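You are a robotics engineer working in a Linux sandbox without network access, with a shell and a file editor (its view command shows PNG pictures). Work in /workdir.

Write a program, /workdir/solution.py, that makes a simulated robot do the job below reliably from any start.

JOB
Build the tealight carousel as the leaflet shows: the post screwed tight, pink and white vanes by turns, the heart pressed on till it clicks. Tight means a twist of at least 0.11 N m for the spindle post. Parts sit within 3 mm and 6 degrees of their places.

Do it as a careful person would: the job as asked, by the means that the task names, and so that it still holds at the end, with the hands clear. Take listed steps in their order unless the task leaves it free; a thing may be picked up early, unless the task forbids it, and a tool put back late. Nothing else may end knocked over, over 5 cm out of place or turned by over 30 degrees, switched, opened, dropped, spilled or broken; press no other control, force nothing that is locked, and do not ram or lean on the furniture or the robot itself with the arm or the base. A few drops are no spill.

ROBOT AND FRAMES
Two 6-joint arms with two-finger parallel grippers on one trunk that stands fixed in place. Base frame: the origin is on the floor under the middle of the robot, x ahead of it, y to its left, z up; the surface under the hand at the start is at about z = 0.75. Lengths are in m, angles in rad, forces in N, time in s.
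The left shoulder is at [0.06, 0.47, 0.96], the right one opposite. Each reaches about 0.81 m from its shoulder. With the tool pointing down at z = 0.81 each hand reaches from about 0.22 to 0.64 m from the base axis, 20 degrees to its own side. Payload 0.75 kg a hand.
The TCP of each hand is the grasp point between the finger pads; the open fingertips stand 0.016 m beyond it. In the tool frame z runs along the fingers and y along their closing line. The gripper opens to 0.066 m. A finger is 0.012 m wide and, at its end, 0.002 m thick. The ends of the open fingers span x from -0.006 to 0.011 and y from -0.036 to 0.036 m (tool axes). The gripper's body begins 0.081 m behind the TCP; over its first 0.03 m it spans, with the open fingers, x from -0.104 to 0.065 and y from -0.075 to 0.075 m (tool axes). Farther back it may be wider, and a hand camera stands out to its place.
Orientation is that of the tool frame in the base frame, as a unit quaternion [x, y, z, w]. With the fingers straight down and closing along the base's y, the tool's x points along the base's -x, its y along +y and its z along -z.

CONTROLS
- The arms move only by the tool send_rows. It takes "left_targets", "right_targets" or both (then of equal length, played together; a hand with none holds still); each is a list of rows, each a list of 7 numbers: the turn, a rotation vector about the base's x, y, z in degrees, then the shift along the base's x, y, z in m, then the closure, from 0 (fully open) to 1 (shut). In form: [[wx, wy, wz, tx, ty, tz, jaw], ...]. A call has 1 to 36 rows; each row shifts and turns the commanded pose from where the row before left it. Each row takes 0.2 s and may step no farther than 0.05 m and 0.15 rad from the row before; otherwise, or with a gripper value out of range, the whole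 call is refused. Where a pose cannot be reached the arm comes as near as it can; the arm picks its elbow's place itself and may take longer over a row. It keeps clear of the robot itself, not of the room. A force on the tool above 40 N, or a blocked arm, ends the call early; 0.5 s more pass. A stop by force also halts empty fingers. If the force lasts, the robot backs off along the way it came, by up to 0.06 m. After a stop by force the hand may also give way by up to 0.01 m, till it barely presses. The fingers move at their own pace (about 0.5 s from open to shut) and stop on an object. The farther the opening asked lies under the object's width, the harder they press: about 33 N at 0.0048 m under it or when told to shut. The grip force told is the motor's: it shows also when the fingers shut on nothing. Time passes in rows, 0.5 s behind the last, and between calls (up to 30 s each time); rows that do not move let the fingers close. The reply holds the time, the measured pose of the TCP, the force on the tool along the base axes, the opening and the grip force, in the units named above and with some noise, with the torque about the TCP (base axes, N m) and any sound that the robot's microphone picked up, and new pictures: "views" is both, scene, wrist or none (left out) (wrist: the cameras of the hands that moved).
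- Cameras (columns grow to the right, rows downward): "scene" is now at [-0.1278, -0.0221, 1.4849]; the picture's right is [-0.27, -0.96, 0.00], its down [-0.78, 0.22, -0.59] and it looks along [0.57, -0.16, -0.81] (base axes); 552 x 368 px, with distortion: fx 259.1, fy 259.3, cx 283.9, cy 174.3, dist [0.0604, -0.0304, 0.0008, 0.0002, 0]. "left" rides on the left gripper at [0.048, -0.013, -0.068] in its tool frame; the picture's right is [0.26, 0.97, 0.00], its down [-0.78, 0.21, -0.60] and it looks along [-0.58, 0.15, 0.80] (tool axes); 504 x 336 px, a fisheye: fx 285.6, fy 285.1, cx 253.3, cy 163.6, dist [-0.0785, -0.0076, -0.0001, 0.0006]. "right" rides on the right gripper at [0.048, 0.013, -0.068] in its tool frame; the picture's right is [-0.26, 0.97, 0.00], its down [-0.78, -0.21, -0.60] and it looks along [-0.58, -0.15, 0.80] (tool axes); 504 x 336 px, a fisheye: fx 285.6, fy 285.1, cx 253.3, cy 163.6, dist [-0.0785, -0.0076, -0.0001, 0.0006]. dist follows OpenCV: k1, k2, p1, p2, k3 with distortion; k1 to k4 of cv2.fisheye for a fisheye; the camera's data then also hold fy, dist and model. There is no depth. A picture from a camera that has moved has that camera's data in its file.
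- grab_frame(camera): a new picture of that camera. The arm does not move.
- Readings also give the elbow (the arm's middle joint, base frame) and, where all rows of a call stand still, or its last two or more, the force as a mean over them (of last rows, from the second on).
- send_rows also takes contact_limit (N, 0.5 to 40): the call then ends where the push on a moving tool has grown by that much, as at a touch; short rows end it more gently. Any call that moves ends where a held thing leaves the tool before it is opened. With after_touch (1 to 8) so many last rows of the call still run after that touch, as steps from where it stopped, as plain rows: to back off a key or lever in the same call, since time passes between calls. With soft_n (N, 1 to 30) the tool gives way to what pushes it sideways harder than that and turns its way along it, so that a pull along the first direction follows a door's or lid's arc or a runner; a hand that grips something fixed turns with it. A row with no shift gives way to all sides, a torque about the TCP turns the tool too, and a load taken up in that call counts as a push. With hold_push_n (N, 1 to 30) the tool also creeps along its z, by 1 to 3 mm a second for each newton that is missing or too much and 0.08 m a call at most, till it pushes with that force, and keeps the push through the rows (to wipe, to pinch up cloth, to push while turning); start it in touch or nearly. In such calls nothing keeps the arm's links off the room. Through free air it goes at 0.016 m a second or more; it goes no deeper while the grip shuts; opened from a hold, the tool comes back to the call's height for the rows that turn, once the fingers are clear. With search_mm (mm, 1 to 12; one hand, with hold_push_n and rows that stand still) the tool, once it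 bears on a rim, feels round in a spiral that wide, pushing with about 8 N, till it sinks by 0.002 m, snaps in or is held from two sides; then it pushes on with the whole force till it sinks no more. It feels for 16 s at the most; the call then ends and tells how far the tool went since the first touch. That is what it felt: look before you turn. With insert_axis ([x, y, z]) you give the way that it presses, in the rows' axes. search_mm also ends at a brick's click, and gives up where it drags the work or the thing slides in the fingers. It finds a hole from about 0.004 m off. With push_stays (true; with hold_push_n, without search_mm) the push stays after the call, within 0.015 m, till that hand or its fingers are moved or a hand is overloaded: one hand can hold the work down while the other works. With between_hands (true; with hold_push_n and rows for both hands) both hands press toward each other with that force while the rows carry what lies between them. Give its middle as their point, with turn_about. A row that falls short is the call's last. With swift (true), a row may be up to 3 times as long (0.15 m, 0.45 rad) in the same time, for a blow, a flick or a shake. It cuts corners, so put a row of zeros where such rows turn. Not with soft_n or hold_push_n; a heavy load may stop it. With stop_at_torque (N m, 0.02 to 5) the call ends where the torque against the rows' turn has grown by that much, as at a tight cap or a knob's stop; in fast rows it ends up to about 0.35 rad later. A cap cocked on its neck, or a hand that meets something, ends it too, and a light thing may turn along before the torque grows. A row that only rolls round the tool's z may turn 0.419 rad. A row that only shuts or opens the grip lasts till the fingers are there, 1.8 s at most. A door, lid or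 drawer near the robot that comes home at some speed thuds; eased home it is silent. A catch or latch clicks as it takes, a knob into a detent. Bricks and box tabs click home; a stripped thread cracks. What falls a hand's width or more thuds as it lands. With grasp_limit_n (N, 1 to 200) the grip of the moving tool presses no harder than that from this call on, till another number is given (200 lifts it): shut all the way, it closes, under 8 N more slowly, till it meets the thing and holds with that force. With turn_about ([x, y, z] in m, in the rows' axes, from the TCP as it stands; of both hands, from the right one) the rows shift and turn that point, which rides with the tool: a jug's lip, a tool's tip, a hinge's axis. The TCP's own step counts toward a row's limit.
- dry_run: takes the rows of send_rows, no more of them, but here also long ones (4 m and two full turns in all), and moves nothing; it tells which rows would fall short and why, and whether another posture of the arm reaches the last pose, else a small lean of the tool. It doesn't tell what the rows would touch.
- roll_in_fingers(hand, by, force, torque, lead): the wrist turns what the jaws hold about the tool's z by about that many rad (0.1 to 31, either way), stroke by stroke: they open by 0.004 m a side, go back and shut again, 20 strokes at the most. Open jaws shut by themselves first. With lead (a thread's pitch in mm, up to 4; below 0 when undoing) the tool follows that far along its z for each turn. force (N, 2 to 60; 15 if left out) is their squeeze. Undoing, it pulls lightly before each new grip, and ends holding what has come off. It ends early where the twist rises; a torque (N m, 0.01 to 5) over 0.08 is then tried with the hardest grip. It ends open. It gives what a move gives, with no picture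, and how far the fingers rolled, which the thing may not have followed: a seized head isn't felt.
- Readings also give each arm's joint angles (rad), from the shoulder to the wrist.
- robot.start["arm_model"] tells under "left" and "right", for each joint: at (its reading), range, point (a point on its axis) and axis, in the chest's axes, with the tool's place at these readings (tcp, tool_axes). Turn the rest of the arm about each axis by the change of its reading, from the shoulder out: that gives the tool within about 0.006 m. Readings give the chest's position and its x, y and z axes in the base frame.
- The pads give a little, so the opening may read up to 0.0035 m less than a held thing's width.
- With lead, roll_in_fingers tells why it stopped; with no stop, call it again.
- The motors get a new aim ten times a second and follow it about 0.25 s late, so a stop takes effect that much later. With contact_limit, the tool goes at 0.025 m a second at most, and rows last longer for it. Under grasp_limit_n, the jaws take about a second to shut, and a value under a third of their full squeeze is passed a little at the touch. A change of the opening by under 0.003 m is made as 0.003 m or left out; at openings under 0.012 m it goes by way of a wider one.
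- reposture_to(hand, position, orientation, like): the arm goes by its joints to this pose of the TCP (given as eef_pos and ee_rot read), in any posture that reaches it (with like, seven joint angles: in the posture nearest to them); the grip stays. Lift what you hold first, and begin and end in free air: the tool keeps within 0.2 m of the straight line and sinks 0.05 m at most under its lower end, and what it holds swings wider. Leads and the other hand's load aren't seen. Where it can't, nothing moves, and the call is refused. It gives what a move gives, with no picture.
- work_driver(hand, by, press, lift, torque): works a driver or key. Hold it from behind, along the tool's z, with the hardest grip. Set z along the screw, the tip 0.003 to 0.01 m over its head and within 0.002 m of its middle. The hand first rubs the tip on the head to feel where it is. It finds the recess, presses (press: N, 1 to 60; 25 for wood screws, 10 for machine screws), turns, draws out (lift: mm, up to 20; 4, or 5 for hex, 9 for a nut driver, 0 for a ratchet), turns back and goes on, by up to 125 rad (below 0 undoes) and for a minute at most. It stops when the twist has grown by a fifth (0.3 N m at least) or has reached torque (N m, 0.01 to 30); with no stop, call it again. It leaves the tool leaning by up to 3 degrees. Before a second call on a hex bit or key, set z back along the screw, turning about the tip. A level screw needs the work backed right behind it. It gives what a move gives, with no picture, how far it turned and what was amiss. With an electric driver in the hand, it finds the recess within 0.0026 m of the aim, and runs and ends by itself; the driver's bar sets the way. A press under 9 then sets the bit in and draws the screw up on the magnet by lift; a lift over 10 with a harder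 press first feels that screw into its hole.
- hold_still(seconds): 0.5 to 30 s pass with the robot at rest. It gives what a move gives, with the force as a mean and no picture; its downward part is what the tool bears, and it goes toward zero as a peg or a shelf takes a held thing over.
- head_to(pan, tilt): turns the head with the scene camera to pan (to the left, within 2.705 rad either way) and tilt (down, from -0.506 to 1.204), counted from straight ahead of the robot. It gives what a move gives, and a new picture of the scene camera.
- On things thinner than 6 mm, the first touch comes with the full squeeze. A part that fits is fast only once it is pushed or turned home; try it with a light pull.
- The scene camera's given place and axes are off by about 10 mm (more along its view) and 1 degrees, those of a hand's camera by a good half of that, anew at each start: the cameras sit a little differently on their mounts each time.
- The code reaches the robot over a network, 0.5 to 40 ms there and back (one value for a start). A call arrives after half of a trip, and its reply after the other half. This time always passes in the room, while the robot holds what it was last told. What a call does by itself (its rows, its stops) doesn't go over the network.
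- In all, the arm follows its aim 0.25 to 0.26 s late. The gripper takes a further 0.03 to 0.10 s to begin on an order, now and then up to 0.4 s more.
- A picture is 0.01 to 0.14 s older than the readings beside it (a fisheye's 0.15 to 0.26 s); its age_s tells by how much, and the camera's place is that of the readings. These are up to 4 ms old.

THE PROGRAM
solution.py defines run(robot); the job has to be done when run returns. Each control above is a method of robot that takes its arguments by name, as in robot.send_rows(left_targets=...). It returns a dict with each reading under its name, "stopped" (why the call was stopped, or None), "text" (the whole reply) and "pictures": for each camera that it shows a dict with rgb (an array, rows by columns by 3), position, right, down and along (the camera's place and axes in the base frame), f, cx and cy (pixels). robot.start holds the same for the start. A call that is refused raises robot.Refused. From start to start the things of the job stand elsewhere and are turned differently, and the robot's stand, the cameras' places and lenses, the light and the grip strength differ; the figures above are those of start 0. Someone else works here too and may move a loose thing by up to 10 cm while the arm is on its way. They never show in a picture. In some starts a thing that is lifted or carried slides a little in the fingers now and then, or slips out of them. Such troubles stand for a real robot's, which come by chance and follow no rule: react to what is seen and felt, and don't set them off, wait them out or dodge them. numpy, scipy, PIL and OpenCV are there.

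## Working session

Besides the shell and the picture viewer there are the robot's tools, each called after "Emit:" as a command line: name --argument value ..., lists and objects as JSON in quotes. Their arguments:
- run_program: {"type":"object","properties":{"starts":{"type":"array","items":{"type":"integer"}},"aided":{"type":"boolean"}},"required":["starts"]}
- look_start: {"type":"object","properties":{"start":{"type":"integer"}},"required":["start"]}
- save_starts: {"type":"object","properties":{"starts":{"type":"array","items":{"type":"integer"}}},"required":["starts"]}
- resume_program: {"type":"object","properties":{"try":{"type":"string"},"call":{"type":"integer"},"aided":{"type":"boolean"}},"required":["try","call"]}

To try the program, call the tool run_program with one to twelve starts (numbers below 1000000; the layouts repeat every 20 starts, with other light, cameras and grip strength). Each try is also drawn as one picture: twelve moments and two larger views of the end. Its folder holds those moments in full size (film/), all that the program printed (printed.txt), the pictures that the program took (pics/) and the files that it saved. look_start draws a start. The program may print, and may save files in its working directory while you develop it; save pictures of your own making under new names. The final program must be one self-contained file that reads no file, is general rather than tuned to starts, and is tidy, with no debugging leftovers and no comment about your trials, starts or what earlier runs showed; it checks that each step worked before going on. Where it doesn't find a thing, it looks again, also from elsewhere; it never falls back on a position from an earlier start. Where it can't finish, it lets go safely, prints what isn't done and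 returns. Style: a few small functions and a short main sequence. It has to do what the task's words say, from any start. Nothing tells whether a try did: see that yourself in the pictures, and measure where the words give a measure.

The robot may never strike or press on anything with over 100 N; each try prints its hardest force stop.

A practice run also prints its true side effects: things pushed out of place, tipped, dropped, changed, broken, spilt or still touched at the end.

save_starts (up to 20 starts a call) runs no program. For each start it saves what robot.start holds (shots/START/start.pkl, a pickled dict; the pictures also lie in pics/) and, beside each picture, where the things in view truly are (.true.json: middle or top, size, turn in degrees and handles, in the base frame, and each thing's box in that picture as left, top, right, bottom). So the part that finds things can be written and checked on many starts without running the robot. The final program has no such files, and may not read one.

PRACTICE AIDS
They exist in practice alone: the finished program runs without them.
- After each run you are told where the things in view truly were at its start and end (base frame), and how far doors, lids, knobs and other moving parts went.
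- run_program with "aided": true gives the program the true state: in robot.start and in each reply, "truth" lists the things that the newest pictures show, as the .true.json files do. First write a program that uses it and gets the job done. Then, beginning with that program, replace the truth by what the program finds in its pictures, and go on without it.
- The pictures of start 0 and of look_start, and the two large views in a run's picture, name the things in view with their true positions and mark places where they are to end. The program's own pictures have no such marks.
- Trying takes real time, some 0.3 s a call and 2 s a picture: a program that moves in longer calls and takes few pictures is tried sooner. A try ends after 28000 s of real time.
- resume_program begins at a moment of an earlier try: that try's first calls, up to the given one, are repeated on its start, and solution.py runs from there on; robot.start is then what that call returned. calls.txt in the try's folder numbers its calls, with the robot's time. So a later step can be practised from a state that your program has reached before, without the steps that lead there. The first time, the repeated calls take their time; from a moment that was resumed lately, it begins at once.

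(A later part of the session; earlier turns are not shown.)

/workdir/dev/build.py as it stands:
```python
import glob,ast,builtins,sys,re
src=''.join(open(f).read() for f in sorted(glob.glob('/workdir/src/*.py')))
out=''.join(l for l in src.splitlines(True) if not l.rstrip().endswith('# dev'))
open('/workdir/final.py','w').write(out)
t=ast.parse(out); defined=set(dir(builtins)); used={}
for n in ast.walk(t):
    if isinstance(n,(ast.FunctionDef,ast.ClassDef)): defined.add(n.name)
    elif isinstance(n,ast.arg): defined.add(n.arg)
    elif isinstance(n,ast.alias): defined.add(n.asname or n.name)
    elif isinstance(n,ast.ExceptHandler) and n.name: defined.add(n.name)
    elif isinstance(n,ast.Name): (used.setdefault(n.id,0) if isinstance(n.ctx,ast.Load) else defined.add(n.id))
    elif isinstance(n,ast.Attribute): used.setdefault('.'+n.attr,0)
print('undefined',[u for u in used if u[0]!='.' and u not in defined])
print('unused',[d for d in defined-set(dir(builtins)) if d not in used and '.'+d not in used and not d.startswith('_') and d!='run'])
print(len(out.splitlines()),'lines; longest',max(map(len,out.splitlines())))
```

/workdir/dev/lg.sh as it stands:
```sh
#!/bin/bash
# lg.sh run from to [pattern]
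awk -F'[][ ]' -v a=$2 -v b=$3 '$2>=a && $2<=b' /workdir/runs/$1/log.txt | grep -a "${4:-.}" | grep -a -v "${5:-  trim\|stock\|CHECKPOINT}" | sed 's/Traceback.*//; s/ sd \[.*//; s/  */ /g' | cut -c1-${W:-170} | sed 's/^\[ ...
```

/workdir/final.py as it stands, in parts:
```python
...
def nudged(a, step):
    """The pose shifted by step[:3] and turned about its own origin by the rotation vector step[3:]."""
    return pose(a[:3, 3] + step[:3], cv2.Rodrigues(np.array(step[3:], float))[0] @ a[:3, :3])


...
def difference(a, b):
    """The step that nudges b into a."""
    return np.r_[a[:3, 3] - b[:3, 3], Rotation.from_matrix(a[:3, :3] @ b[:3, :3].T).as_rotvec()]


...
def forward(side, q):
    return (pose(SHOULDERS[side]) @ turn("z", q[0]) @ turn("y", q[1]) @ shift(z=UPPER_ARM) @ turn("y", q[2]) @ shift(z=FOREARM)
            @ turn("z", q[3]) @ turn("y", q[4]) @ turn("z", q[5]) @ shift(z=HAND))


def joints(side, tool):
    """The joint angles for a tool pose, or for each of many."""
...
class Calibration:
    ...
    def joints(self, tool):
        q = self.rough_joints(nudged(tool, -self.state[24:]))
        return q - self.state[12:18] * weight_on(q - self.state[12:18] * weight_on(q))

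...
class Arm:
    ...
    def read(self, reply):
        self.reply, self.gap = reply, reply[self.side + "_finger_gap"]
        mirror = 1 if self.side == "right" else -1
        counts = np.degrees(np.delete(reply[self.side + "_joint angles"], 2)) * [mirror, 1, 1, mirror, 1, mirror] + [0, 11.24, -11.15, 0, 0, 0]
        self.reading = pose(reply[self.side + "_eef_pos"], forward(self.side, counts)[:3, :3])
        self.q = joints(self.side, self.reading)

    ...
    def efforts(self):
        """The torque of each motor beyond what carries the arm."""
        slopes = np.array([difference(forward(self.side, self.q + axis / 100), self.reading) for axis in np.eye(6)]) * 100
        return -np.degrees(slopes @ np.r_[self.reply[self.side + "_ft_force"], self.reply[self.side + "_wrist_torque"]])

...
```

Emit:
run_program --starts '[48,49,50,51,52,53]' --aided true

```text
start 48: the program ran to its end; ended at 2282 s after 1085 calls; force stops 0; side effects: none; picture: runs/034_start48/film.png
truly, at the start (base frame, m): pink tealight middle [0.411, 0.025, 0.77], turned -55.0 degrees; pink tealight middle [0.337, 0.002, 0.767], turned 177.0 degrees; pink tealight middle [0.334, -0.085, 0.766], turned -61.0 degrees; pink tealight middle [0.377, -0.198, 0.77], turned -168.0 degrees; rotor hub middle [0.695, -0.372, 0.767], turned -113.0 degrees; pink vane middle [0.506, -0.235, 0.78], turned 0.0 degrees; white vane middle [0.55, 0.126, 0.77], turned -35.0 degrees; pink vane middle [0.567, 0.192, 0.77], turned -172.0 degrees; white vane middle [0.581, -0.306, 0.766], turned -95.0 degrees; pink vane middle [0.458, -0.389, 0.766], turned -161.0 degrees; white vane middle [0.565, 0.299, 0.763], turned 32.0 degrees; spindle post middle [0.63, 0.085, 0.828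], turned -90.0 degrees; heart finial middle [0.563, -0.187, 0.767], turned 84.0 degrees; carousel kit board middle [0.52, -0.065, 0.764], turned -90.0 degrees; carousel plinth middle [0.54, -0.065, 0.775], turned -90.0 degrees
truly, at the end (base frame, m): pink tealight middle [0.579, -0.026, 0.786], turned -62.0 degrees; pink tealight middle [0.578, -0.103, 0.786], turned 95.0 degrees; pink tealight middle [0.502, -0.103, 0.786], turned -127.0 degrees; pink tealight middle [0.502, -0.026, 0.786], turned 154.0 degrees; rotor hub middle [0.54, -0.065, 0.887], turned 37.0 degrees; pink vane middle [0.487, -0.043, 0.895], turned 157.0 degrees; white vane middle [0.592, -0.088, 0.897], turned -23.0 degrees; pink vane middle [0.546, -0.121, 0.896], turned -83.0 degrees; white vane middle [0.533, -0.008, 0.896], turned 97.0 degrees; pink vane middle [0.585, -0.03, 0.897], turned 37.0 degrees; white vane middle [0.494, -0.099, 0.895], turned -143.0 degrees; spindle post middle [0.54, -0.065, 0.849], turned -113.0 degrees; heart finial middle [0.54, -0.065, 0.923], turned 90.0 degrees
Starting over with a tealight in its ring: the tealight does not sit in its ring
The carousel is built.

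start 49: the program ran to its end; ended at 2501 s after 1135 calls; force stops 0; side effects: none; picture: runs/034_start49/film.png
truly, at the start (base frame, m): pink tealight middle [0.368, 0.193, 0.77], turned -169.0 degrees; pink tealight middle [0.35, 0.13, 0.77], turned -90.0 degrees; pink tealight middle [0.338, 0.013, 0.77], turned 79.0 degrees; pink tealight middle [0.317, -0.067, 0.77], turned -89.0 degrees; rotor hub middle [0.544, -0.065, 0.768], turned -9.0 degrees; pink vane middle [0.456, -0.085, 0.78], turned 0.0 degrees; white vane middle [0.456, 0.255, 0.78], turned 0.0 degrees; pink vane middle [0.455, 0.333, 0.766], turned -43.0 degrees; white vane middle [0.456, -0.147, 0.78], turned 0.0 degrees; pink vane middle [0.404, -0.219, 0.775], turned -34.0 degrees; white vane middle [0.483, 0.48, 0.761], turned -32.0 degrees; spindle post middle [0.58, 0.235, 0.828], turned -90.0 degrees; heart finial middle [0.599, -0.249, 0.767], turned 25.0 degrees; carousel plinth middle [0.49, 0.085, 0.775], turned -90.0 degrees; carousel kit board middle [0.47, 0.085, 0.764], turned -90.0 degrees
truly, at the end (base frame, m): pink tealight middle [0.452, 0.123, 0.786], turned -170.0 degrees; pink tealight middle [0.451, 0.048, 0.786], turned -63.0 degrees; pink tealight middle [0.528, 0.123, 0.786], turned 92.0 degrees; pink tealight middle [0.527, 0.048, 0.786], turned -105.0 degrees; rotor hub middle [0.489, 0.085, 0.887], turned 72.0 degrees; pink vane middle [0.507, 0.14, 0.896], turned 72.0 degrees; white vane middle [0.545, 0.098, 0.897], turned 12.0 degrees; pink vane middle [0.433, 0.073, 0.895], turned -168.0 degrees; white vane middle [0.472, 0.031, 0.896], turned -107.0 degrees; pink vane middle [0.528, 0.043, 0.897], turned -48.0 degrees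; white vane middle [0.451, 0.128, 0.895], turned 132.0 degrees; spindle post middle [0.49, 0.085, 0.849], turned -124.0 degrees; heart finial middle [0.49, 0.085, 0.923], turned 89.0 degrees
Starting over with a tealight in its ring: the tealight does not sit in its ring
Starting over with a tealight in its ring: the tealight does not sit in its ring
Starting over with a tealight in its ring: the tealight does not sit in its ring
The carousel is built.

start 50: the program ran to its end; ended at 2076 s after 977 calls; force stops 0; side effects: none; picture: runs/034_start50/film.png
truly, at the start (base frame, m): pink tealight middle [0.349, 0.154, 0.77], turned -52.0 degrees; pink tealight middle [0.35, 0.08, 0.77], turned -90.0 degrees; pink tealight middle [0.356, -0.038, 0.77], turned -54.0 degrees; pink tealight middle [0.321, -0.147, 0.77], turned 171.0 degrees; rotor hub middle [0.576, -0.125, 0.768], turned -57.0 degrees; pink vane middle [0.456, -0.135, 0.78], turned 0.0 degrees; white vane middle [0.456, 0.205, 0.78], turned 0.0 degrees; pink vane middle [0.456, 0.267, 0.78], turned 0.0 degrees; white vane middle [0.446, -0.287, 0.77], turned -114.0 degrees; pink vane middle [0.549, -0.321, 0.77], turned 162.0 degrees; white vane middle [0.508, 0.35, 0.77], turned 74.0 degrees; spindle post middle [0.58, 0.185, 0.828], turned -90.0 degrees; heart finial middle [0.622, -0.197, 0.767], turned -69.0 degrees; carousel kit board middle [0.47, 0.035, 0.764], turned -90.0 degrees; carousel plinth middle [0.49, 0.035, 0.775], turned -90.0 degrees
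truly, at the end (base frame, m): pink tealight middle [0.528, 0.073, 0.786], turned 21.0 degrees; pink tealight middle [0.451, -0.002, 0.786], turned -108.0 degrees; pink tealight middle [0.452, 0.073, 0.786], turned -41.0 degrees; pink tealight middle [0.528, -0.003, 0.786], turned -163.0 degrees; rotor hub middle [0.49, 0.035, 0.887], turned 38.0 degrees; pink vane middle [0.437, 0.057, 0.895], turned 158.0 degrees; white vane middle [0.542, 0.014, 0.897], turned -23.0 degrees; pink vane middle [0.498, -0.021, 0.897], turned -82.0 degrees; white vane middle [0.445, 0.001, 0.896], turned -142.0 degrees; pink vane middle [0.535, 0.071, 0.896], turned 38.0 degrees; white vane middle [0.482, 0.092, 0.895], turned 98.0 degrees; spindle post middle [0.49, 0.035, 0.849], turned -131.0 degrees; heart finial middle [0.49, 0.035, 0.923], turned 87.0 degrees
Starting over with a pink vane in the hub: the right arm was stopped in row 6 (right hand): the held thing left the tool; the commanded pose is now the measured one
The carousel is built.

start 51: the program ran to its end; ended at 2377 s after 1111 calls; force stops 0; side effects: none; picture: runs/034_start51/film.png
truly, at the start (base frame, m): pink tealight middle [0.287, 0.051, 0.767], turned 155.0 degrees; pink tealight middle [0.35, 0.03, 0.77], turned -90.0 degrees; pink tealight middle [0.313, -0.038, 0.77], turned 101.0 degrees; pink tealight middle [0.334, -0.222, 0.77], turned 84.0 degrees; rotor hub middle [0.552, -0.179, 0.768], turned -40.0 degrees; pink vane middle [0.427, -0.131, 0.77], turned 19.0 degrees; white vane middle [0.465, 0.125, 0.77], turned -149.0 degrees; pink vane middle [0.456, 0.217, 0.78], turned 0.0 degrees; white vane middle [0.421, -0.266, 0.778], turned -26.0 degrees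; pink vane middle [0.395, -0.359, 0.77], turned 42.0 degrees; white vane middle [0.4, 0.306, 0.77], turned 179.0 degrees; spindle post middle [0.58, 0.135, 0.828], turned -90.0 degrees; heart finial middle [0.528, -0.287, 0.767], turned 28.0 degrees; carousel plinth middle [0.49, -0.015, 0.775], turned -90.0 degrees; carousel kit board middle [0.47, -0.015, 0.764], turned -90.0 degrees
truly, at the end (base frame, m): pink tealight middle [0.452, -0.053, 0.786], turned -111.0 degrees; pink tealight middle [0.453, 0.024, 0.786], turned 119.0 degrees; pink tealight middle [0.529, 0.022, 0.786], turned 70.0 degrees; rotor hub middle [0.491, -0.015, 0.887], turned 22.0 degrees; pink vane middle [0.535, -0.05, 0.897], turned -38.0 degrees; white vane middle [0.543, 0.007, 0.897], turned 22.0 degrees; pink vane middle [0.437, -0.036, 0.895], turned -158.0 degrees; white vane middle [0.446, 0.021, 0.895], turned 142.0 degrees; pink vane middle [0.498, 0.042, 0.896], turned 82.0 degrees; white vane middle [0.482, -0.071, 0.896], turned -98.0 degrees; spindle post middle [0.491, -0.015, 0.849], turned -105.0 degrees; heart finial middle [0.491, -0.015, 0.923], turned 89.0 degrees
Starting over with a tealight in its ring: the tealight does not sit in its ring
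Starting over with a white vane in the hub: the white vane is not where it should be
Starting over with a white vane in the hub: the left arm finds no free way
The carousel is built.

start 52: the program ran to its end; ended at 2495 s after 1157 calls; force stops 0; side effects: none; picture: runs/034_start52/film.png
truly, at the start (base frame, m): pink tealight middle [0.336, 0.075, 0.77], turned 42.0 degrees; pink tealight middle [0.319, -0.02, 0.77], turned 57.0 degrees; pink tealight middle [0.294, -0.163, 0.769], turned 141.0 degrees; pink tealight middle [0.361, -0.254, 0.77], turned -69.0 degrees; rotor hub middle [0.552, -0.22, 0.768], turned 172.0 degrees; pink vane middle [0.456, -0.235, 0.78], turned 0.0 degrees; white vane middle [0.479, 0.078, 0.77], turned -81.0 degrees; pink vane middle [0.456, 0.167, 0.78], turned 0.0 degrees; white vane middle [0.502, -0.298, 0.77], turned -4.0 degrees; pink vane middle [0.444, -0.438, 0.764], turned -17.0 degrees; white vane middle [0.467, 0.257, 0.77], turned 66.0 degrees; spindle post middle [0.58, 0.085, 0.828], turned -90.0 degrees; heart finial middle [0.349, -0.35, 0.767], turned 167.0 degrees; carousel kit board middle [0.47, -0.065, 0.764], turned -90.0 degrees; carousel plinth middle [0.49, -0.065, 0.775], turned -90.0 degrees; carousel leaflet middle [0.761, -0.062, 0.883], turned -92.0 degrees
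truly, at the end (base frame, m): pink tealight middle [0.453, -0.027, 0.786], turned 30.0 degrees; pink tealight middle [0.453, -0.102, 0.786], turned 35.0 degrees; pink tealight middle [0.529, -0.027, 0.786], turned 20.0 degrees; pink tealight middle [0.528, -0.102, 0.786], turned -57.0 degrees; rotor hub middle [0.491, -0.065, 0.887], turned 40.0 degrees; pink vane middle [0.534, -0.028, 0.897], turned 40.0 degrees; white vane middle [0.481, -0.008, 0.896], turned 100.0 degrees; pink vane middle [0.5, -0.121, 0.896], turned -80.0 degrees; white vane middle [0.447, -0.101, 0.895], turned -140.0 degrees; pink vane middle [0.437, -0.045, 0.895], turned 160.0 degrees; white vane middle [0.544, -0.085, 0.897], turned -20.0 degrees; spindle post middle [0.491, -0.065, 0.849], turned -112.0 degrees; heart finial middle [0.491, -0.065, 0.923], turned 90.0 degrees
Starting over with a tealight in its ring: the tealight does not sit in its ring
Starting over with a tealight in its ring: the tealight does not sit in its ring
Starting over with a tealight in its ring: the fingers missed the tealight
Starting over with a pink vane in the hub: the fingers missed the pink vane
The carousel is built.

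start 53: the program ran to its end; ended at 2045 s after 962 calls; force stops 0; side effects: none; picture: runs/034_start53/film.png
truly, at the start (base frame, m): pink tealight middle [0.34, 0.119, 0.767], turned -4.0 degrees; pink tealight middle [0.376, 0.036, 0.77], turned -68.0 degrees; pink tealight middle [0.334, -0.059, 0.766], turned -124.0 degrees; pink tealight middle [0.338, -0.198, 0.767], turned 155.0 degrees; rotor hub middle [0.598, -0.374, 0.768], turned -53.0 degrees; pink vane middle [0.506, -0.185, 0.78], turned 0.0 degrees; white vane middle [0.493, 0.129, 0.766], turned 4.0 degrees; pink vane middle [0.409, 0.197, 0.77], turned -164.0 degrees; white vane middle [0.409, -0.225, 0.77], turned 105.0 degrees; pink vane middle [0.417, -0.331, 0.77], turned 115.0 degrees; white vane middle [0.561, 0.259, 0.77], turned -91.0 degrees; spindle post middle [0.63, 0.135, 0.828], turned -90.0 degrees; heart finial middle [0.578, -0.279, 0.767], turned -13.0 degrees; carousel kit board middle [0.52, -0.015, 0.764], turned -90.0 degrees; carousel plinth middle [0.54, -0.015, 0.775], turned -90.0 degrees
truly, at the end (base frame, m): pink tealight middle [0.573, -0.056, 0.786], turned -75.0 degrees; pink tealight middle [0.497, -0.054, 0.786], turned -84.0 degrees; pink tealight middle [0.498, 0.022, 0.786], turned -82.0 degrees; pink tealight middle [0.574, 0.021, 0.786], turned 171.0 degrees; rotor hub middle [0.535, -0.017, 0.887], turned 92.0 degrees; pink vane middle [0.537, -0.074, 0.896], turned -88.0 degrees; white vane middle [0.487, -0.047, 0.895], turned -148.0 degrees; pink vane middle [0.484, 0.009, 0.895], turned 152.0 degrees; white vane middle [0.533, 0.04, 0.896], turned 92.0 degrees; pink vane middle [0.583, 0.014, 0.897], turned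 32.0 degrees; white vane middle [0.585, -0.044, 0.897], turned -28.0 degrees; spindle post middle [0.535, -0.017, 0.849], turned -113.0 degrees; heart finial middle [0.535, -0.017, 0.923], turned 87.0 degrees
Starting over with a pink vane in the hub: the fingers missed the pink vane
The carousel is built.
```

```bash
cd /workdir; cp -r src /tmp/src_034; cat > dev/calls.py <<'EOF'
import pickle,numpy as np
def calls(run):
    out=[]; f=open('/workdir/runs/%s/calls.pkl'%run,'rb')
    while True:
        try: out.append(pickle.load(f))
        except EOFError: return out
def moved(run,name,thr=0.0012):
    last=None
    for n,kw,r in calls(run):
        for t in r.get('truth',[]):
            if name in t['name']:
                c=np.array(t['centre'])
                if last is None or np.linalg.norm(c-last[1])>thr or abs(t['yaw']-last[2])>1.5:
                    print(run,name,'between',last and last[0],n,c,t['yaw'],t['tilt']); last=[n,c,t['yaw']]
                last[0]=n
EOF
python - <<'EOF'
exec(open('/workdir/dev/calls.py').read())
for s in range(48,54): moved('034_start%d'%s,'plinth')
EOF
for s in 48 49 50 51 52 53; do tail -n 2 runs/034_start$s/log.txt | cut -c1-30 | tail -1; done
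```

```text
034_start48 plinth between None 2 [ 0.54  -0.065  0.775] -90.0 0
034_start48 plinth between 490 491 [ 0.54  -0.064  0.776] -90.0 0
034_start48 plinth between 551 552 [ 0.54  -0.065  0.775] -90.0 0
034_start49 plinth between None 2 [0.49  0.085 0.775] -90.0 0
034_start50 plinth between None 2 [0.49  0.035 0.775] -90.0 0
034_start51 plinth between None 2 [ 0.49  -0.015  0.775] -90.0 0
034_start51 plinth between 355 356 [ 0.491 -0.014  0.775] -90.0 0
034_start51 plinth between 395 396 [ 0.49  -0.015  0.776] -90.0 0
034_start51 plinth between 595 596 [ 0.491 -0.015  0.775] -90.0 0
034_start52 plinth between None 2 [ 0.49  -0.065  0.775] -90.0 0
034_start52 plinth between 480 481 [ 0.491 -0.064  0.775] -90.0 0
034_start52 plinth between 972 973 [ 0.491 -0.065  0.777] -90.0 1
034_start52 plinth between 973 974 [ 0.491 -0.065  0.775] -90.0 0
034_start53 plinth between None 2 [ 0.54  -0.015  0.775] -90.0 0
034_start53 plinth between 473 474 [ 0.534 -0.019  0.775] -91.0 0
034_start53 plinth between 819 820 [ 0.535 -0.017  0.775] -91.0 0
[1085 2282s 2607r] END [('pink
[1135 2501s 2909r] END [('pink
[977 2076s 2411r] END [('pink 
[1111 2377s 2846r] END [('pink
[1157 2495s 2790r] END [('pink
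[962 2045s 2452r] END [('pink 
```

```bash
cd /workdir && dev/lg.sh 034_start53 464 486 . "stock\|fit " | cut -c1-130; echo; dev/lg.sh 034_start53 815 826 . "stock\|fit "| cut -c1-130; echo; dev/lg.sh 034_start52 960 984 . "stock\|fit "| cut -c1-130
```

```text
471 trim [-0.74 0.33 -2.16] [-4.1 -0.7 -1.1]
472 trim [-0.47 -0.42 -0.99] [-0.5 0.2 -1.2]
473 gripped pink vane right 0.0096 0.0096 33.2 [ 0.96 -2.24 1.01 -3.65 -0.5 -1.28]
479 miss [9.37 4.5 5.19 0. 1.38 0.74]
479 trim [-9.37 -4.5 -5.19] [-0.7 -0.8 -1.6]
480 trim [-1.08 0.02 -1.37] [0. 0.9 0.2]
481 trim [-0.05 0. -0.45] [ 2.1 3. -0.2]
482 miss [ 0.17 -0.04 0.22 0.51 -0.19 -0.21]
482 trim [-0.17 0.04 -0.22] [ 2.7 2.6 -0.8]
482 CHECKPOINT aligned
483 lower [1.04 1.24 5.06] [-0.2 -0.8 3.2]
484 lower [1.13 1.65 5. ] [4.3 4.4 4.7]
485 lower [1.55 2.13 4.76] [ 0.4 -0.2 4.3]

815 trim [ 0.77 -0.13 0.4 ] [ 1.7 -0.6 -2.6]
816 trim [-2.17 6.49 0.01] [-2.1 -2.4 1.1]
817 trim [-3.36 6.25 -0.4 ] [-0.1 -4.5 -0.3]
818 trim [-1.72 6.31 1.02] [-3.2 -4.5 0.1]
820 gripped white vane right 0.009 0.0096 33.8 [-3. 7.25 1.67 4.32 1.64 25.74]
826 miss [-4.93 8.44 7.72 -0.19 0.16 0.68]
826 trim [ 4.93 -8.44 -7.72] [-3.5 -3.1 -0.9]

960 miss [ 0.59 -0.67 0.93 -0.07 0.01 1.11]
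960 trim [-0.59 0.67 -0.93] [ 8.4 -10.5 0.2]
961 trim [ 0.32 -0.35 0.45] [-2.3 1.8 -1.8]
961 CHECKPOINT aligned
962 lower [ 0.76 -1.89 5.68] [ 3.2 -2.8 5.9]
963 lower [ 0.22 -1.76 5.17] [-4.2 5.8 3.8]
964 lower [ 0.21 -2.11 5.2 ] [-3.7 3.9 4.1]
966 feel ['the left tool went since the first touch: [0.0014, -0.0005, -0.0005]'] [ 5.2 -6.9 5.9]
967 miss [ 0.7 -0.09 0.47 1.53 1.63 -0.06]
968 lower [-0.4 0.27 0.81] [-1.1 3.3 -0.5]
969 lower [-0.58 0.33 0.99] [-4.3 6.1 -1.2]
970 press 2 [-13.45 14.25 138.78] [-0.09, 1.72, 4.42]
971 press 5 [-13.22 13.85 138.06] [1.01, 0.59, 9.57]
972 press 8 [-13.39 13.91 137.78] [0.11, 0.45, 12.01]
976 miss [ 0.02 0.3 0.49 -2.05 -1.97 0.47]
976 DONE white vane [-21.17 0.25 18.49] [([0.448, -0.027, 0.895], 138.0, 4), ([0.502, -0.298, 0.77], -4.0, 75), ([0.467, 0.257, 0.
976 CHECKPOINT white vane
976 STEP a white vane in the hub
976 plan white vane left False 45 gap 0.0236 roll 0 [-36.16 290.38 7.44] -74 [102.49 334.13 13.74] -50
```

```bash
cd /workdir && cat >> dev/calls.py <<'EOF'
def dump(run,a,b,names=('plinth',)):
    np.set_printoptions(precision=1,suppress=True,linewidth=200)
    for n,kw,r in calls(run):
        if a<=n<=b:
            for h in ('left','right'):
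                if h+'_targets' in kw:
                    R=np.array(kw[h+'_targets']); print(n,h[0],len(R),'cmd',R[:,:3].sum(0),R[:,3:6].sum(0)*1000,'jaw %.2f'%R[-1,6],'pos',np.array(r[h+'_eef_pos'])*1000,'F',np.array(r[h+'_ft_force']),[(np.round(np.array(t['centre'])*1000).astype(int).tolist(),t['tilt']) for t in r.get('truth',[]) if any(x in t['name'] for x in names)])
EOF
python - <<'EOF'
exec(open('/workdir/dev/calls.py').read())
dump('034_start52',964,975,('plinth','hub'))
print(); dump('034_start53',470,476,('plinth','hub'))
print(); dump('034_start53',812,822,('plinth','hub'))
EOF
dev/lg.sh 034_start53 420 473 "plan\|TROUBLE"; dev/lg.sh 034_start53 780 820 "plan\|TROUBLE"
```

```text
964 l 6 cmd [0. 0. 0.] [-0.3  0.  -1.5] jaw 1.00 pos [478.1 -33.5 929.2] F [-3.7  3.9  4.1] [([491, -64, 887], 1), ([491, -64, 775], 0)]
965 l 3 cmd [ 0.6  0.2 -0.1] [-0.8  0.9 -5.9] jaw 1.00 pos [476.7 -31.8 924.2] F [-1.6  2.1  1.9] [([491, -64, 887], 2), ([491, -64, 775], 0)]
966 l 3 cmd [0. 0. 0.] [0. 0. 0.] jaw 1.00 pos [479.  -33.2 914.9] F [ 5.2 -6.9  5.9] [([491, -64, 887], 3), ([491, -64, 775], 0)]
967 l 1 cmd [0. 0. 0.] [0. 0. 0.] jaw 1.00 pos [478.9 -33.2 914.9] F [ 6.5 -5.7  5.4] [([491, -64, 887], 3), ([491, -64, 775], 0)]
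967 r 1 cmd [0. 0. 0.] [0. 0. 0.] jaw 0.71 pos [ 480.5 -143.9  945.5] F [-1.  -0.4 -0.4] [([491, -64, 887], 3), ([491, -64, 775], 0)]
968 l 4 cmd [0. 0. 0.] [-2.  -2.5  4. ] jaw 1.00 pos [477.7 -33.  915.2] F [-1.1  3.3 -0.5] [([491, -64, 887], 1), ([491, -64, 775], 0)]
969 l 4 cmd [0. 0. 0.] [-1.  -1.1  1.2] jaw 1.00 pos [477.5 -33.  915.4] F [-4.3  6.1 -1.2] [([490, -64, 887], 1), ([491, -64, 775], 0)]
970 l 3 cmd [-0.8 -0.7  0.4] [ 4.3 -1.  -0.7] jaw 1.00 pos [478.1 -35.2 916. ] F [1.1 0.5 4.8] [([491, -65, 887], 0), ([491, -64, 776], 0)]
971 l 3 cmd [0.2 0.2 0.1] [-1.2 -0.4 -7.8] jaw 1.00 pos [478.4 -35.4 915.2] F [ 1.6 -0.6 10. ] [([491, -65, 887], 0), ([491, -64, 776], 0)]
972 l 3 cmd [0.5 0.5 0. ] [-1.6  1.7 -9.1] jaw 1.00 pos [478.3 -35.1 914.8] F [ 0.5  1.7 12.7] [([491, -65, 887], 1), ([491, -64, 775], 0)]
973 l 3 cmd [-2.8 -2.6  0. ] [ 5.2 -5.1 25.4] jaw 1.00 pos [480.1 -36.9 916.3] F [-2.6  3.2  3.3] [([493, -67, 888], 1), ([491, -65, 777], 1)]
974 l 1 cmd [0. 0. 0.] [0. 0. 0.] jaw 0.71 pos [481.4 -39.6 918.8] F [ 1.1 -0.2 -0.5] [([491, -65, 887], 1), ([491, -65, 775], 0)]
975 l 9 cmd [-2.  -1.7  0.1] [-16.   16.4  46. ] jaw 0.71 pos [465.7 -24.4 962.1] F [ 3.6 -3.5 -1.3] [([491, -64, 887], 1), ([491, -65, 775], 0)]

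470 r 1 cmd [0. 0. 0.] [0. 0. 0.] jaw 0.75 pos [ 505.6 -198.9  844. ] F [-2.8 -0.5 -3.1] [([540, -14, 887], 1), ([540, -14, 775], 0)]
471 r 8 cmd [ 1.  -0.4 -1.5] [-17.9   8.5 -32.4] jaw 0.75 pos [ 488.4 -191.3  816.9] F [-4.1 -0.7 -1.1] [([540, -14, 887], 1), ([540, -14, 775], 0)]
472 r 5 cmd [ 0.  -0.  -0.2] [ -5.6   2.7 -11.2] jaw 0.75 pos [ 482.2 -188.1  805.6] F [-0.5  0.2 -1.2] [([540, -14, 887], 1), ([540, -14, 775], 0)]
473 r 1 cmd [0. 0. 0.] [0. 0. 0.] jaw 1.00 pos [ 482.7 -190.7  805.6] F [ 0.7 -0.7 -0.3] [([540, -14, 887], 1), ([540, -14, 775], 0)]
474 r 10 cmd [-0.3 -0.   0.2] [-0.6 -3.5 50.5] jaw 1.00 pos [ 472.9 -194.   814.9] F [ 17.    9.3 -20.4] [([533, -19, 887], 1), ([534, -19, 775], 0)]
475 r 1 cmd [0. 0. 0.] [0. 0. 0.] jaw 1.00 pos [ 479.9 -190.9  848.7] F [ 0.7  0.2 -4.2] [([533, -19, 887], 1), ([534, -19, 775], 0)]
476 r 27 cmd [   3.2  -32.5 -146.5] [ 34.5 154.  106.1] jaw 1.00 pos [518.9 -37.2 956.1] F [1.9 1.7 0.3] [([533, -19, 887], 1), ([534, -19, 775], 0)]

812 r 1 cmd [0. 0. 0.] [0. 0. 0.] jaw 0.39 pos [ 442.4 -367.7  824.7] F [ 3.6 -1.7 -2.2] [([534, -18, 887], 1), ([534, -19, 775], 0)]
813 r 1 cmd [0. 0. 0.] [0. 0. 0.] jaw 0.69 pos [ 442.3 -367.7  824.6] F [-0.3  0.3 -1. ] [([534, -18, 887], 1), ([534, -19, 775], 0)]
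814 r 8 cmd [ 0.5 -0.1 -0.1] [  5.4  29.5 -22.9] jaw 0.69 pos [ 447.4 -339.2  801. ] F [ 0.4 -0.4 -1.7] [([534, -18, 887], 1), ([534, -19, 775], 0)]
815 r 4 cmd [0. 0. 0.] [-0.1  1.4  0.4] jaw 0.69 pos [ 445.9 -337.3  800.5] F [ 1.7 -0.6 -2.6] [([534, -18, 887], 1), ([534, -19, 775], 0)]
816 r 5 cmd [-0.  -0.   0.2] [ 1.6  9.6 -7.3] jaw 0.69 pos [ 450.4 -334.5  793.8] F [-2.1 -2.4  1.1] [([534, -18, 887], 1), ([534, -19, 775], 0)]
817 r 4 cmd [0.1 0.1 0.4] [-1.   3.2 -0. ] jaw 0.69 pos [ 451.5 -334.3  794.2] F [-0.1 -4.5 -0.3] [([534, -18, 887], 1), ([534, -19, 775], 0)]
818 r 4 cmd [0.1 0.  0.4] [-1.   2.1  0.1] jaw 0.69 pos [ 450.  -334.3  792.8] F [-3.2 -4.5  0.1] [([534, -18, 887], 1), ([534, -19, 775], 0)]
819 r 4 cmd [0.1 0.  0.2] [-0.5  1.7  0.2] jaw 0.69 pos [ 450.2 -334.3  793.3] F [-5.7 -5.5  2.1] [([534, -18, 887], 1), ([534, -19, 775], 0)]
820 r 1 cmd [0. 0. 0.] [0. 0. 0.] jaw 1.00 pos [ 445.4 -320.7  795.5] F [-2.9 -0.6  1.4] [([535, -17, 887], 1), ([535, -17, 775], 0)]
821 r 10 cmd [0.4 0.3 1.9] [-5.8  9.2 51.6] jaw 1.00 pos [ 441.8 -312.6  845.4] F [ 2.9 -0.3 -0.6] [([535, -17, 887], 1), ([535, -17, 775], 0)]
822 r 1 cmd [0. 0. 0.] [0. 0. 0.] jaw 1.00 pos [ 441.8 -312.6  845.4] F [ 3.3  0.  -0.9] [([535, -17, 887], 1), ([535, -17, 775], 0)]
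425 plan hub right True 28 gap 0.066 roll 0 [ 58.15 -359.65 0.86] 0 [ -0.06 -0.69 119.85] 0
462 plan pink vane right True 5 gap 0.0166 roll 12 [ -69.97 -170.44 20.88] -1 [-14.64 -14.42 137.27] 0
796 plan white vane right True 5 gap 0.0206 roll 0 [-102.66 -296.72 13.3 ] -36 [-20.18 -17.58 138.09] 0
```

```bash
cd /workdir && cat > dev/t43.py <<'EOF'
exec(open('/workdir/dev/lib.py').read()); exec(open('/workdir/dev/calls.py').read())
class A(Arm):
    def __init__(s,h): s.side=h
def apply(c,R,sign=1):
    for r in (R if sign>0 else R[::-1]): c=nudged(c,sign*np.r_[r[3:6],np.radians(r[:3])])
    return c
for s in range(48,54):
    C=calls('034_start%d'%s)
    for i,(n,kw,r) in enumerate(C):
        if 'hold_push_n' in kw or r.get('stopped'):
            h='left' if 'left_targets' in kw else 'right'; a=A(h); a.read(r); e=a.efforts()*SOFTNESS; q=a.q; rd=a.reading
            # next two long free moves
            rows=[];est=[]
            for m,k2,r2 in C[i+1:i+40]:
                if h+'_targets' not in k2: continue
                if 'hold_push_n' in k2 or r2.get('stopped'): break
                R=k2[h+'_targets']; rows+=R
                if 12<len(R)<36 and np.abs(np.array(R)[:,:3]).sum()>15:
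                    b=A(h); b.read(r2); est.append(joints(h,apply(forward(h,b.q-sag(b.q)),rows,-1)))
                    if len(est)==3: break
            if est:
                c=np.mean(est,0); sl=c+sag(q)-q; d=difference(forward(h,c),rd)
                print(s,n,h[0],'stop' if r['stopped'] else 'none',len(est),'slack',sl.round(1),'eff',e.round(1),'cmd-read',(d[:3]*1000).round(0),'pitchsum %.1f sag %.1f'%((c-q)[[1,2,4]].sum(),sag(q)[[1,2,4]].sum()))
EOF
OMP_NUM_THREADS=1 python dev/t43.py
```

```text
48 489 r stop 1 slack [ 0.1  0.3  0.1 -0.2 -0.3  0.1] eff [ 0.3  0.  -0.4 -0.3 -1.1 -0.1] cmd-read [ 2.  4. 17.] pitchsum -2.0 sag 2.0
48 554 l stop 3 slack [-0.1  0.   0.2  0.6  0.1 -0.4] eff [0.2 0.1 0.3 0.2 0.5 0. ] cmd-read [ 2. -2. 20.] pitchsum -2.0 sag 2.4
48 622 r stop 3 slack [ 0.1  0.4 -0.3  0.2  0.3  0.1] eff [ 0.   0.4  0.2 -0.   0.1 -0. ] cmd-read [ 2.  3. 16.] pitchsum -1.7 sag 2.2
48 856 l stop 3 slack [-0.  -0.2  1.   0.1 -0.6  0. ] eff [ 0.   0.2  0.   0.1 -0.2  0.1] cmd-read [ 2. -2. 20.] pitchsum -2.2 sag 2.4
48 933 l stop 3 slack [-0.1  0.1  0.3 -0.2  0.2  0.1] eff [ 0.   0.3 -0.  -0.  -0.3 -0. ] cmd-read [ 1. -3. 20.] pitchsum -1.9 sag 2.4
48 1015 r stop 3 slack [ 0.   0.   0.5 -0.1 -0.1  0. ] eff [-0.1  0.2  0.1 -0.1  0.2  0. ] cmd-read [ 2.  1. 16.] pitchsum -1.7 sag 2.2
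49 806 r stop 1 slack [ 0.   1.  -1.  -0.2  0.8  0.1] eff [ 0.1 -0.2 -0.2  0.1 -0.2  0. ] cmd-read [ 3.  5. 17.] pitchsum -1.7 sag 2.4
49 882 l stop 2 slack [-0.1  0.2  0.4 -0.1 -0.1  0.1] eff [-0.  -0.1 -0.3 -0.1 -0.7 -0.1] cmd-read [ 2. -3. 12.] pitchsum -1.6 sag 2.0
50 500 r stop 3 slack [ 0.1  0.3  0.3 -0.4 -0.2  0.4] eff [-0.  -0.  -0.2  0.  -0.4 -0. ] cmd-read [ 2.  3. 15.] pitchsum -1.8 sag 2.3
50 537 r stop 3 slack [-0.1  0.   0.2  0.2  0.  -0.1] eff [ 0.1  0.1  0.2  0.   0.5 -0. ] cmd-read [ 3.  3. 13.] pitchsum -1.5 sag 1.8
50 741 l stop 3 slack [-0.1 -0.   0.4 -0.1 -0.2 -0.1] eff [-0.   0.1  0.  -0.1 -0.1  0. ] cmd-read [ 2. -3. 16.] pitchsum -2.0 sag 2.1
51 498 l stop 1 slack [ 0.1  0.4 -0.1 -0.1  0.1 -0.2] eff [-0.   0.1 -0.1 -0.1 -0.3  0. ] cmd-read [ 3. -3. 17.] pitchsum -1.9 sag 2.2
51 675 r none 1 slack [-0.3  1.3  0.1 -0.4  0.5  0.6] eff [-0.2  0.2 -0.3 -0.3 -1.   0.1] cmd-read [ 4. -3.  4.] pitchsum -0.3 sag 2.2
51 819 l stop 3 slack [ 0.   0.3  0.  -0.6  0.1  0.6] eff [-0.  -0.2 -0.4 -0.2 -0.5 -0. ] cmd-read [ 3. -3. 16.] pitchsum -1.7 sag 2.2
51 1053 l stop 2 slack [-0.1  0.3  0.2  0.  -0.1 -0. ] eff [-0.  -0.  -0.3 -0.  -0.9  0. ] cmd-read [ 2. -3. 16.] pitchsum -1.9 sag 2.2
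51 1100 r stop 1 slack [-0.   0.5 -0.5  0.2  0.3  0. ] eff [-0.2  0.2  0.2  0.3  0.4  0. ] cmd-read [ 3.  3. 17.] pitchsum -1.8 sag 2.0
52 669 r stop 2 slack [-0.1 -0.2  0.6  0.2 -0.1 -0.2] eff [ 0.  -0.4 -0.6 -0.1 -1.  -0. ] cmd-read [ 1.  1. 15.] pitchsum -1.7 sag 2.0
52 895 r stop 1 slack [-0.2  0.3 -0.2  0.2  0.2 -0.1] eff [-0.1 -0.2 -0.3 -0.  -0.5  0. ] cmd-read [ 5.  2. 15.] pitchsum -1.7 sag 2.0
52 966 l none 3 slack [-0.3  0.1  1.5 -0.1 -0.5  0.1] eff [ 0.1  1.   1.   0.1  1.6 -0.1] cmd-read [-3. -2. 10.] pitchsum -1.2 sag 2.3
52 1040 l none 1 slack [ 0.4  1.2 -0.2  0.5  0.9 -0.3] eff [ 0.2  0.6  0.6  0.5  0.9 -0. ] cmd-read [5. 3. 7.] pitchsum -0.4 sag 2.3
53 487 r stop 1 slack [-0.   0.3  0.1 -0.  -0.  -0.1] eff [-0.2  0.4  0.5  0.1  0.8  0. ] cmd-read [ 3.  3. 16.] pitchsum -1.9 sag 2.2
53 699 r stop 1 slack [-0.  -0.3  0.9 -0.  -0.5  0.4] eff [ 0.1 -0.1 -0.3  0.1 -0.7  0.1] cmd-read [ 2.  1. 18.] pitchsum -2.1 sag 2.2
53 768 l stop 3 slack [-0.1  0.2  0.3 -0.  -0.1  0.1] eff [-0.1  0.4  0.3 -0.1  0.3 -0. ] cmd-read [ 2. -3. 17.] pitchsum -2.0 sag 2.3
53 919 r none 3 slack [ 0.8  0.5  1.6  0.5 -0.1 -0.5] eff [ 0.2  1.2  1.2  0.1  1.9 -0.1] cmd-read [-8.  6.  4.] pitchsum -0.3 sag 2.2
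```

```bash
cd /workdir && wc -l src/*.py dev/*.py && ls runs | tail -20
```

```text
    91 src/a_geometry.py
   154 src/b_shapes.py
   153 src/c_vision.py
   270 src/d_arm.py
   143 src/e_parts.py
   135 src/f_cell.py
    86 src/g_plan.py
   269 src/h_skills.py
   209 src/i_steps.py
   105 src/j_main.py
    67 dev/ba.py
    28 dev/base0.py
    53 dev/base1.py
    15 dev/build.py
    22 dev/calls.py
     8 dev/driver.py
    18 dev/lib.py
    27 dev/models.py
    12 dev/mont.py
    22 dev/plot.py
    24 dev/replay.py
    14 dev/t1.py
    19 dev/t10.py
    34 dev/t11.py
    10 dev/t12.py
     5 dev/t13.py
    21 dev/t2.py
     5 dev/t20.py
    26 dev/t21.py
     9 dev/t22.py
    12 dev/t23.py
    12 dev/t24.py
     9 dev/t25.py
    25 dev/t26.py
    34 dev/t27.py
    15 dev/t28.py
    19 dev/t29.py
    21 dev/t3.py
    34 dev/t30.py
    20 dev/t31.py
    12 dev/t32.py
    17 dev/t33.py
    20 dev/t34.py
    11 dev/t35.py
     8 dev/t36.py
    11 dev/t37.py
    30 dev/t38.py
    17 dev/t39.py
    22 dev/t4.py
    11 dev/t40.py
     8 dev/t41.py
     6 dev/t42.py
    23 dev/t43.py
    20 dev/t5.py
    31 dev/t6.py
    16 dev/t7.py
     7 dev/t8.py
    16 dev/t9.py
   163 dev/v0.py
    65 dev/wrap.py
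    59 dev/x1.py
  2828 total
026_start47
027_start47
028_start47
029_start40
029_start43
029_start46
029_start47
030_start0
031_start3
032_start3
033_start41
033_start42
033_start44
033_start45
034_start48
034_start49
034_start50
034_start51
034_start52
034_start53
```

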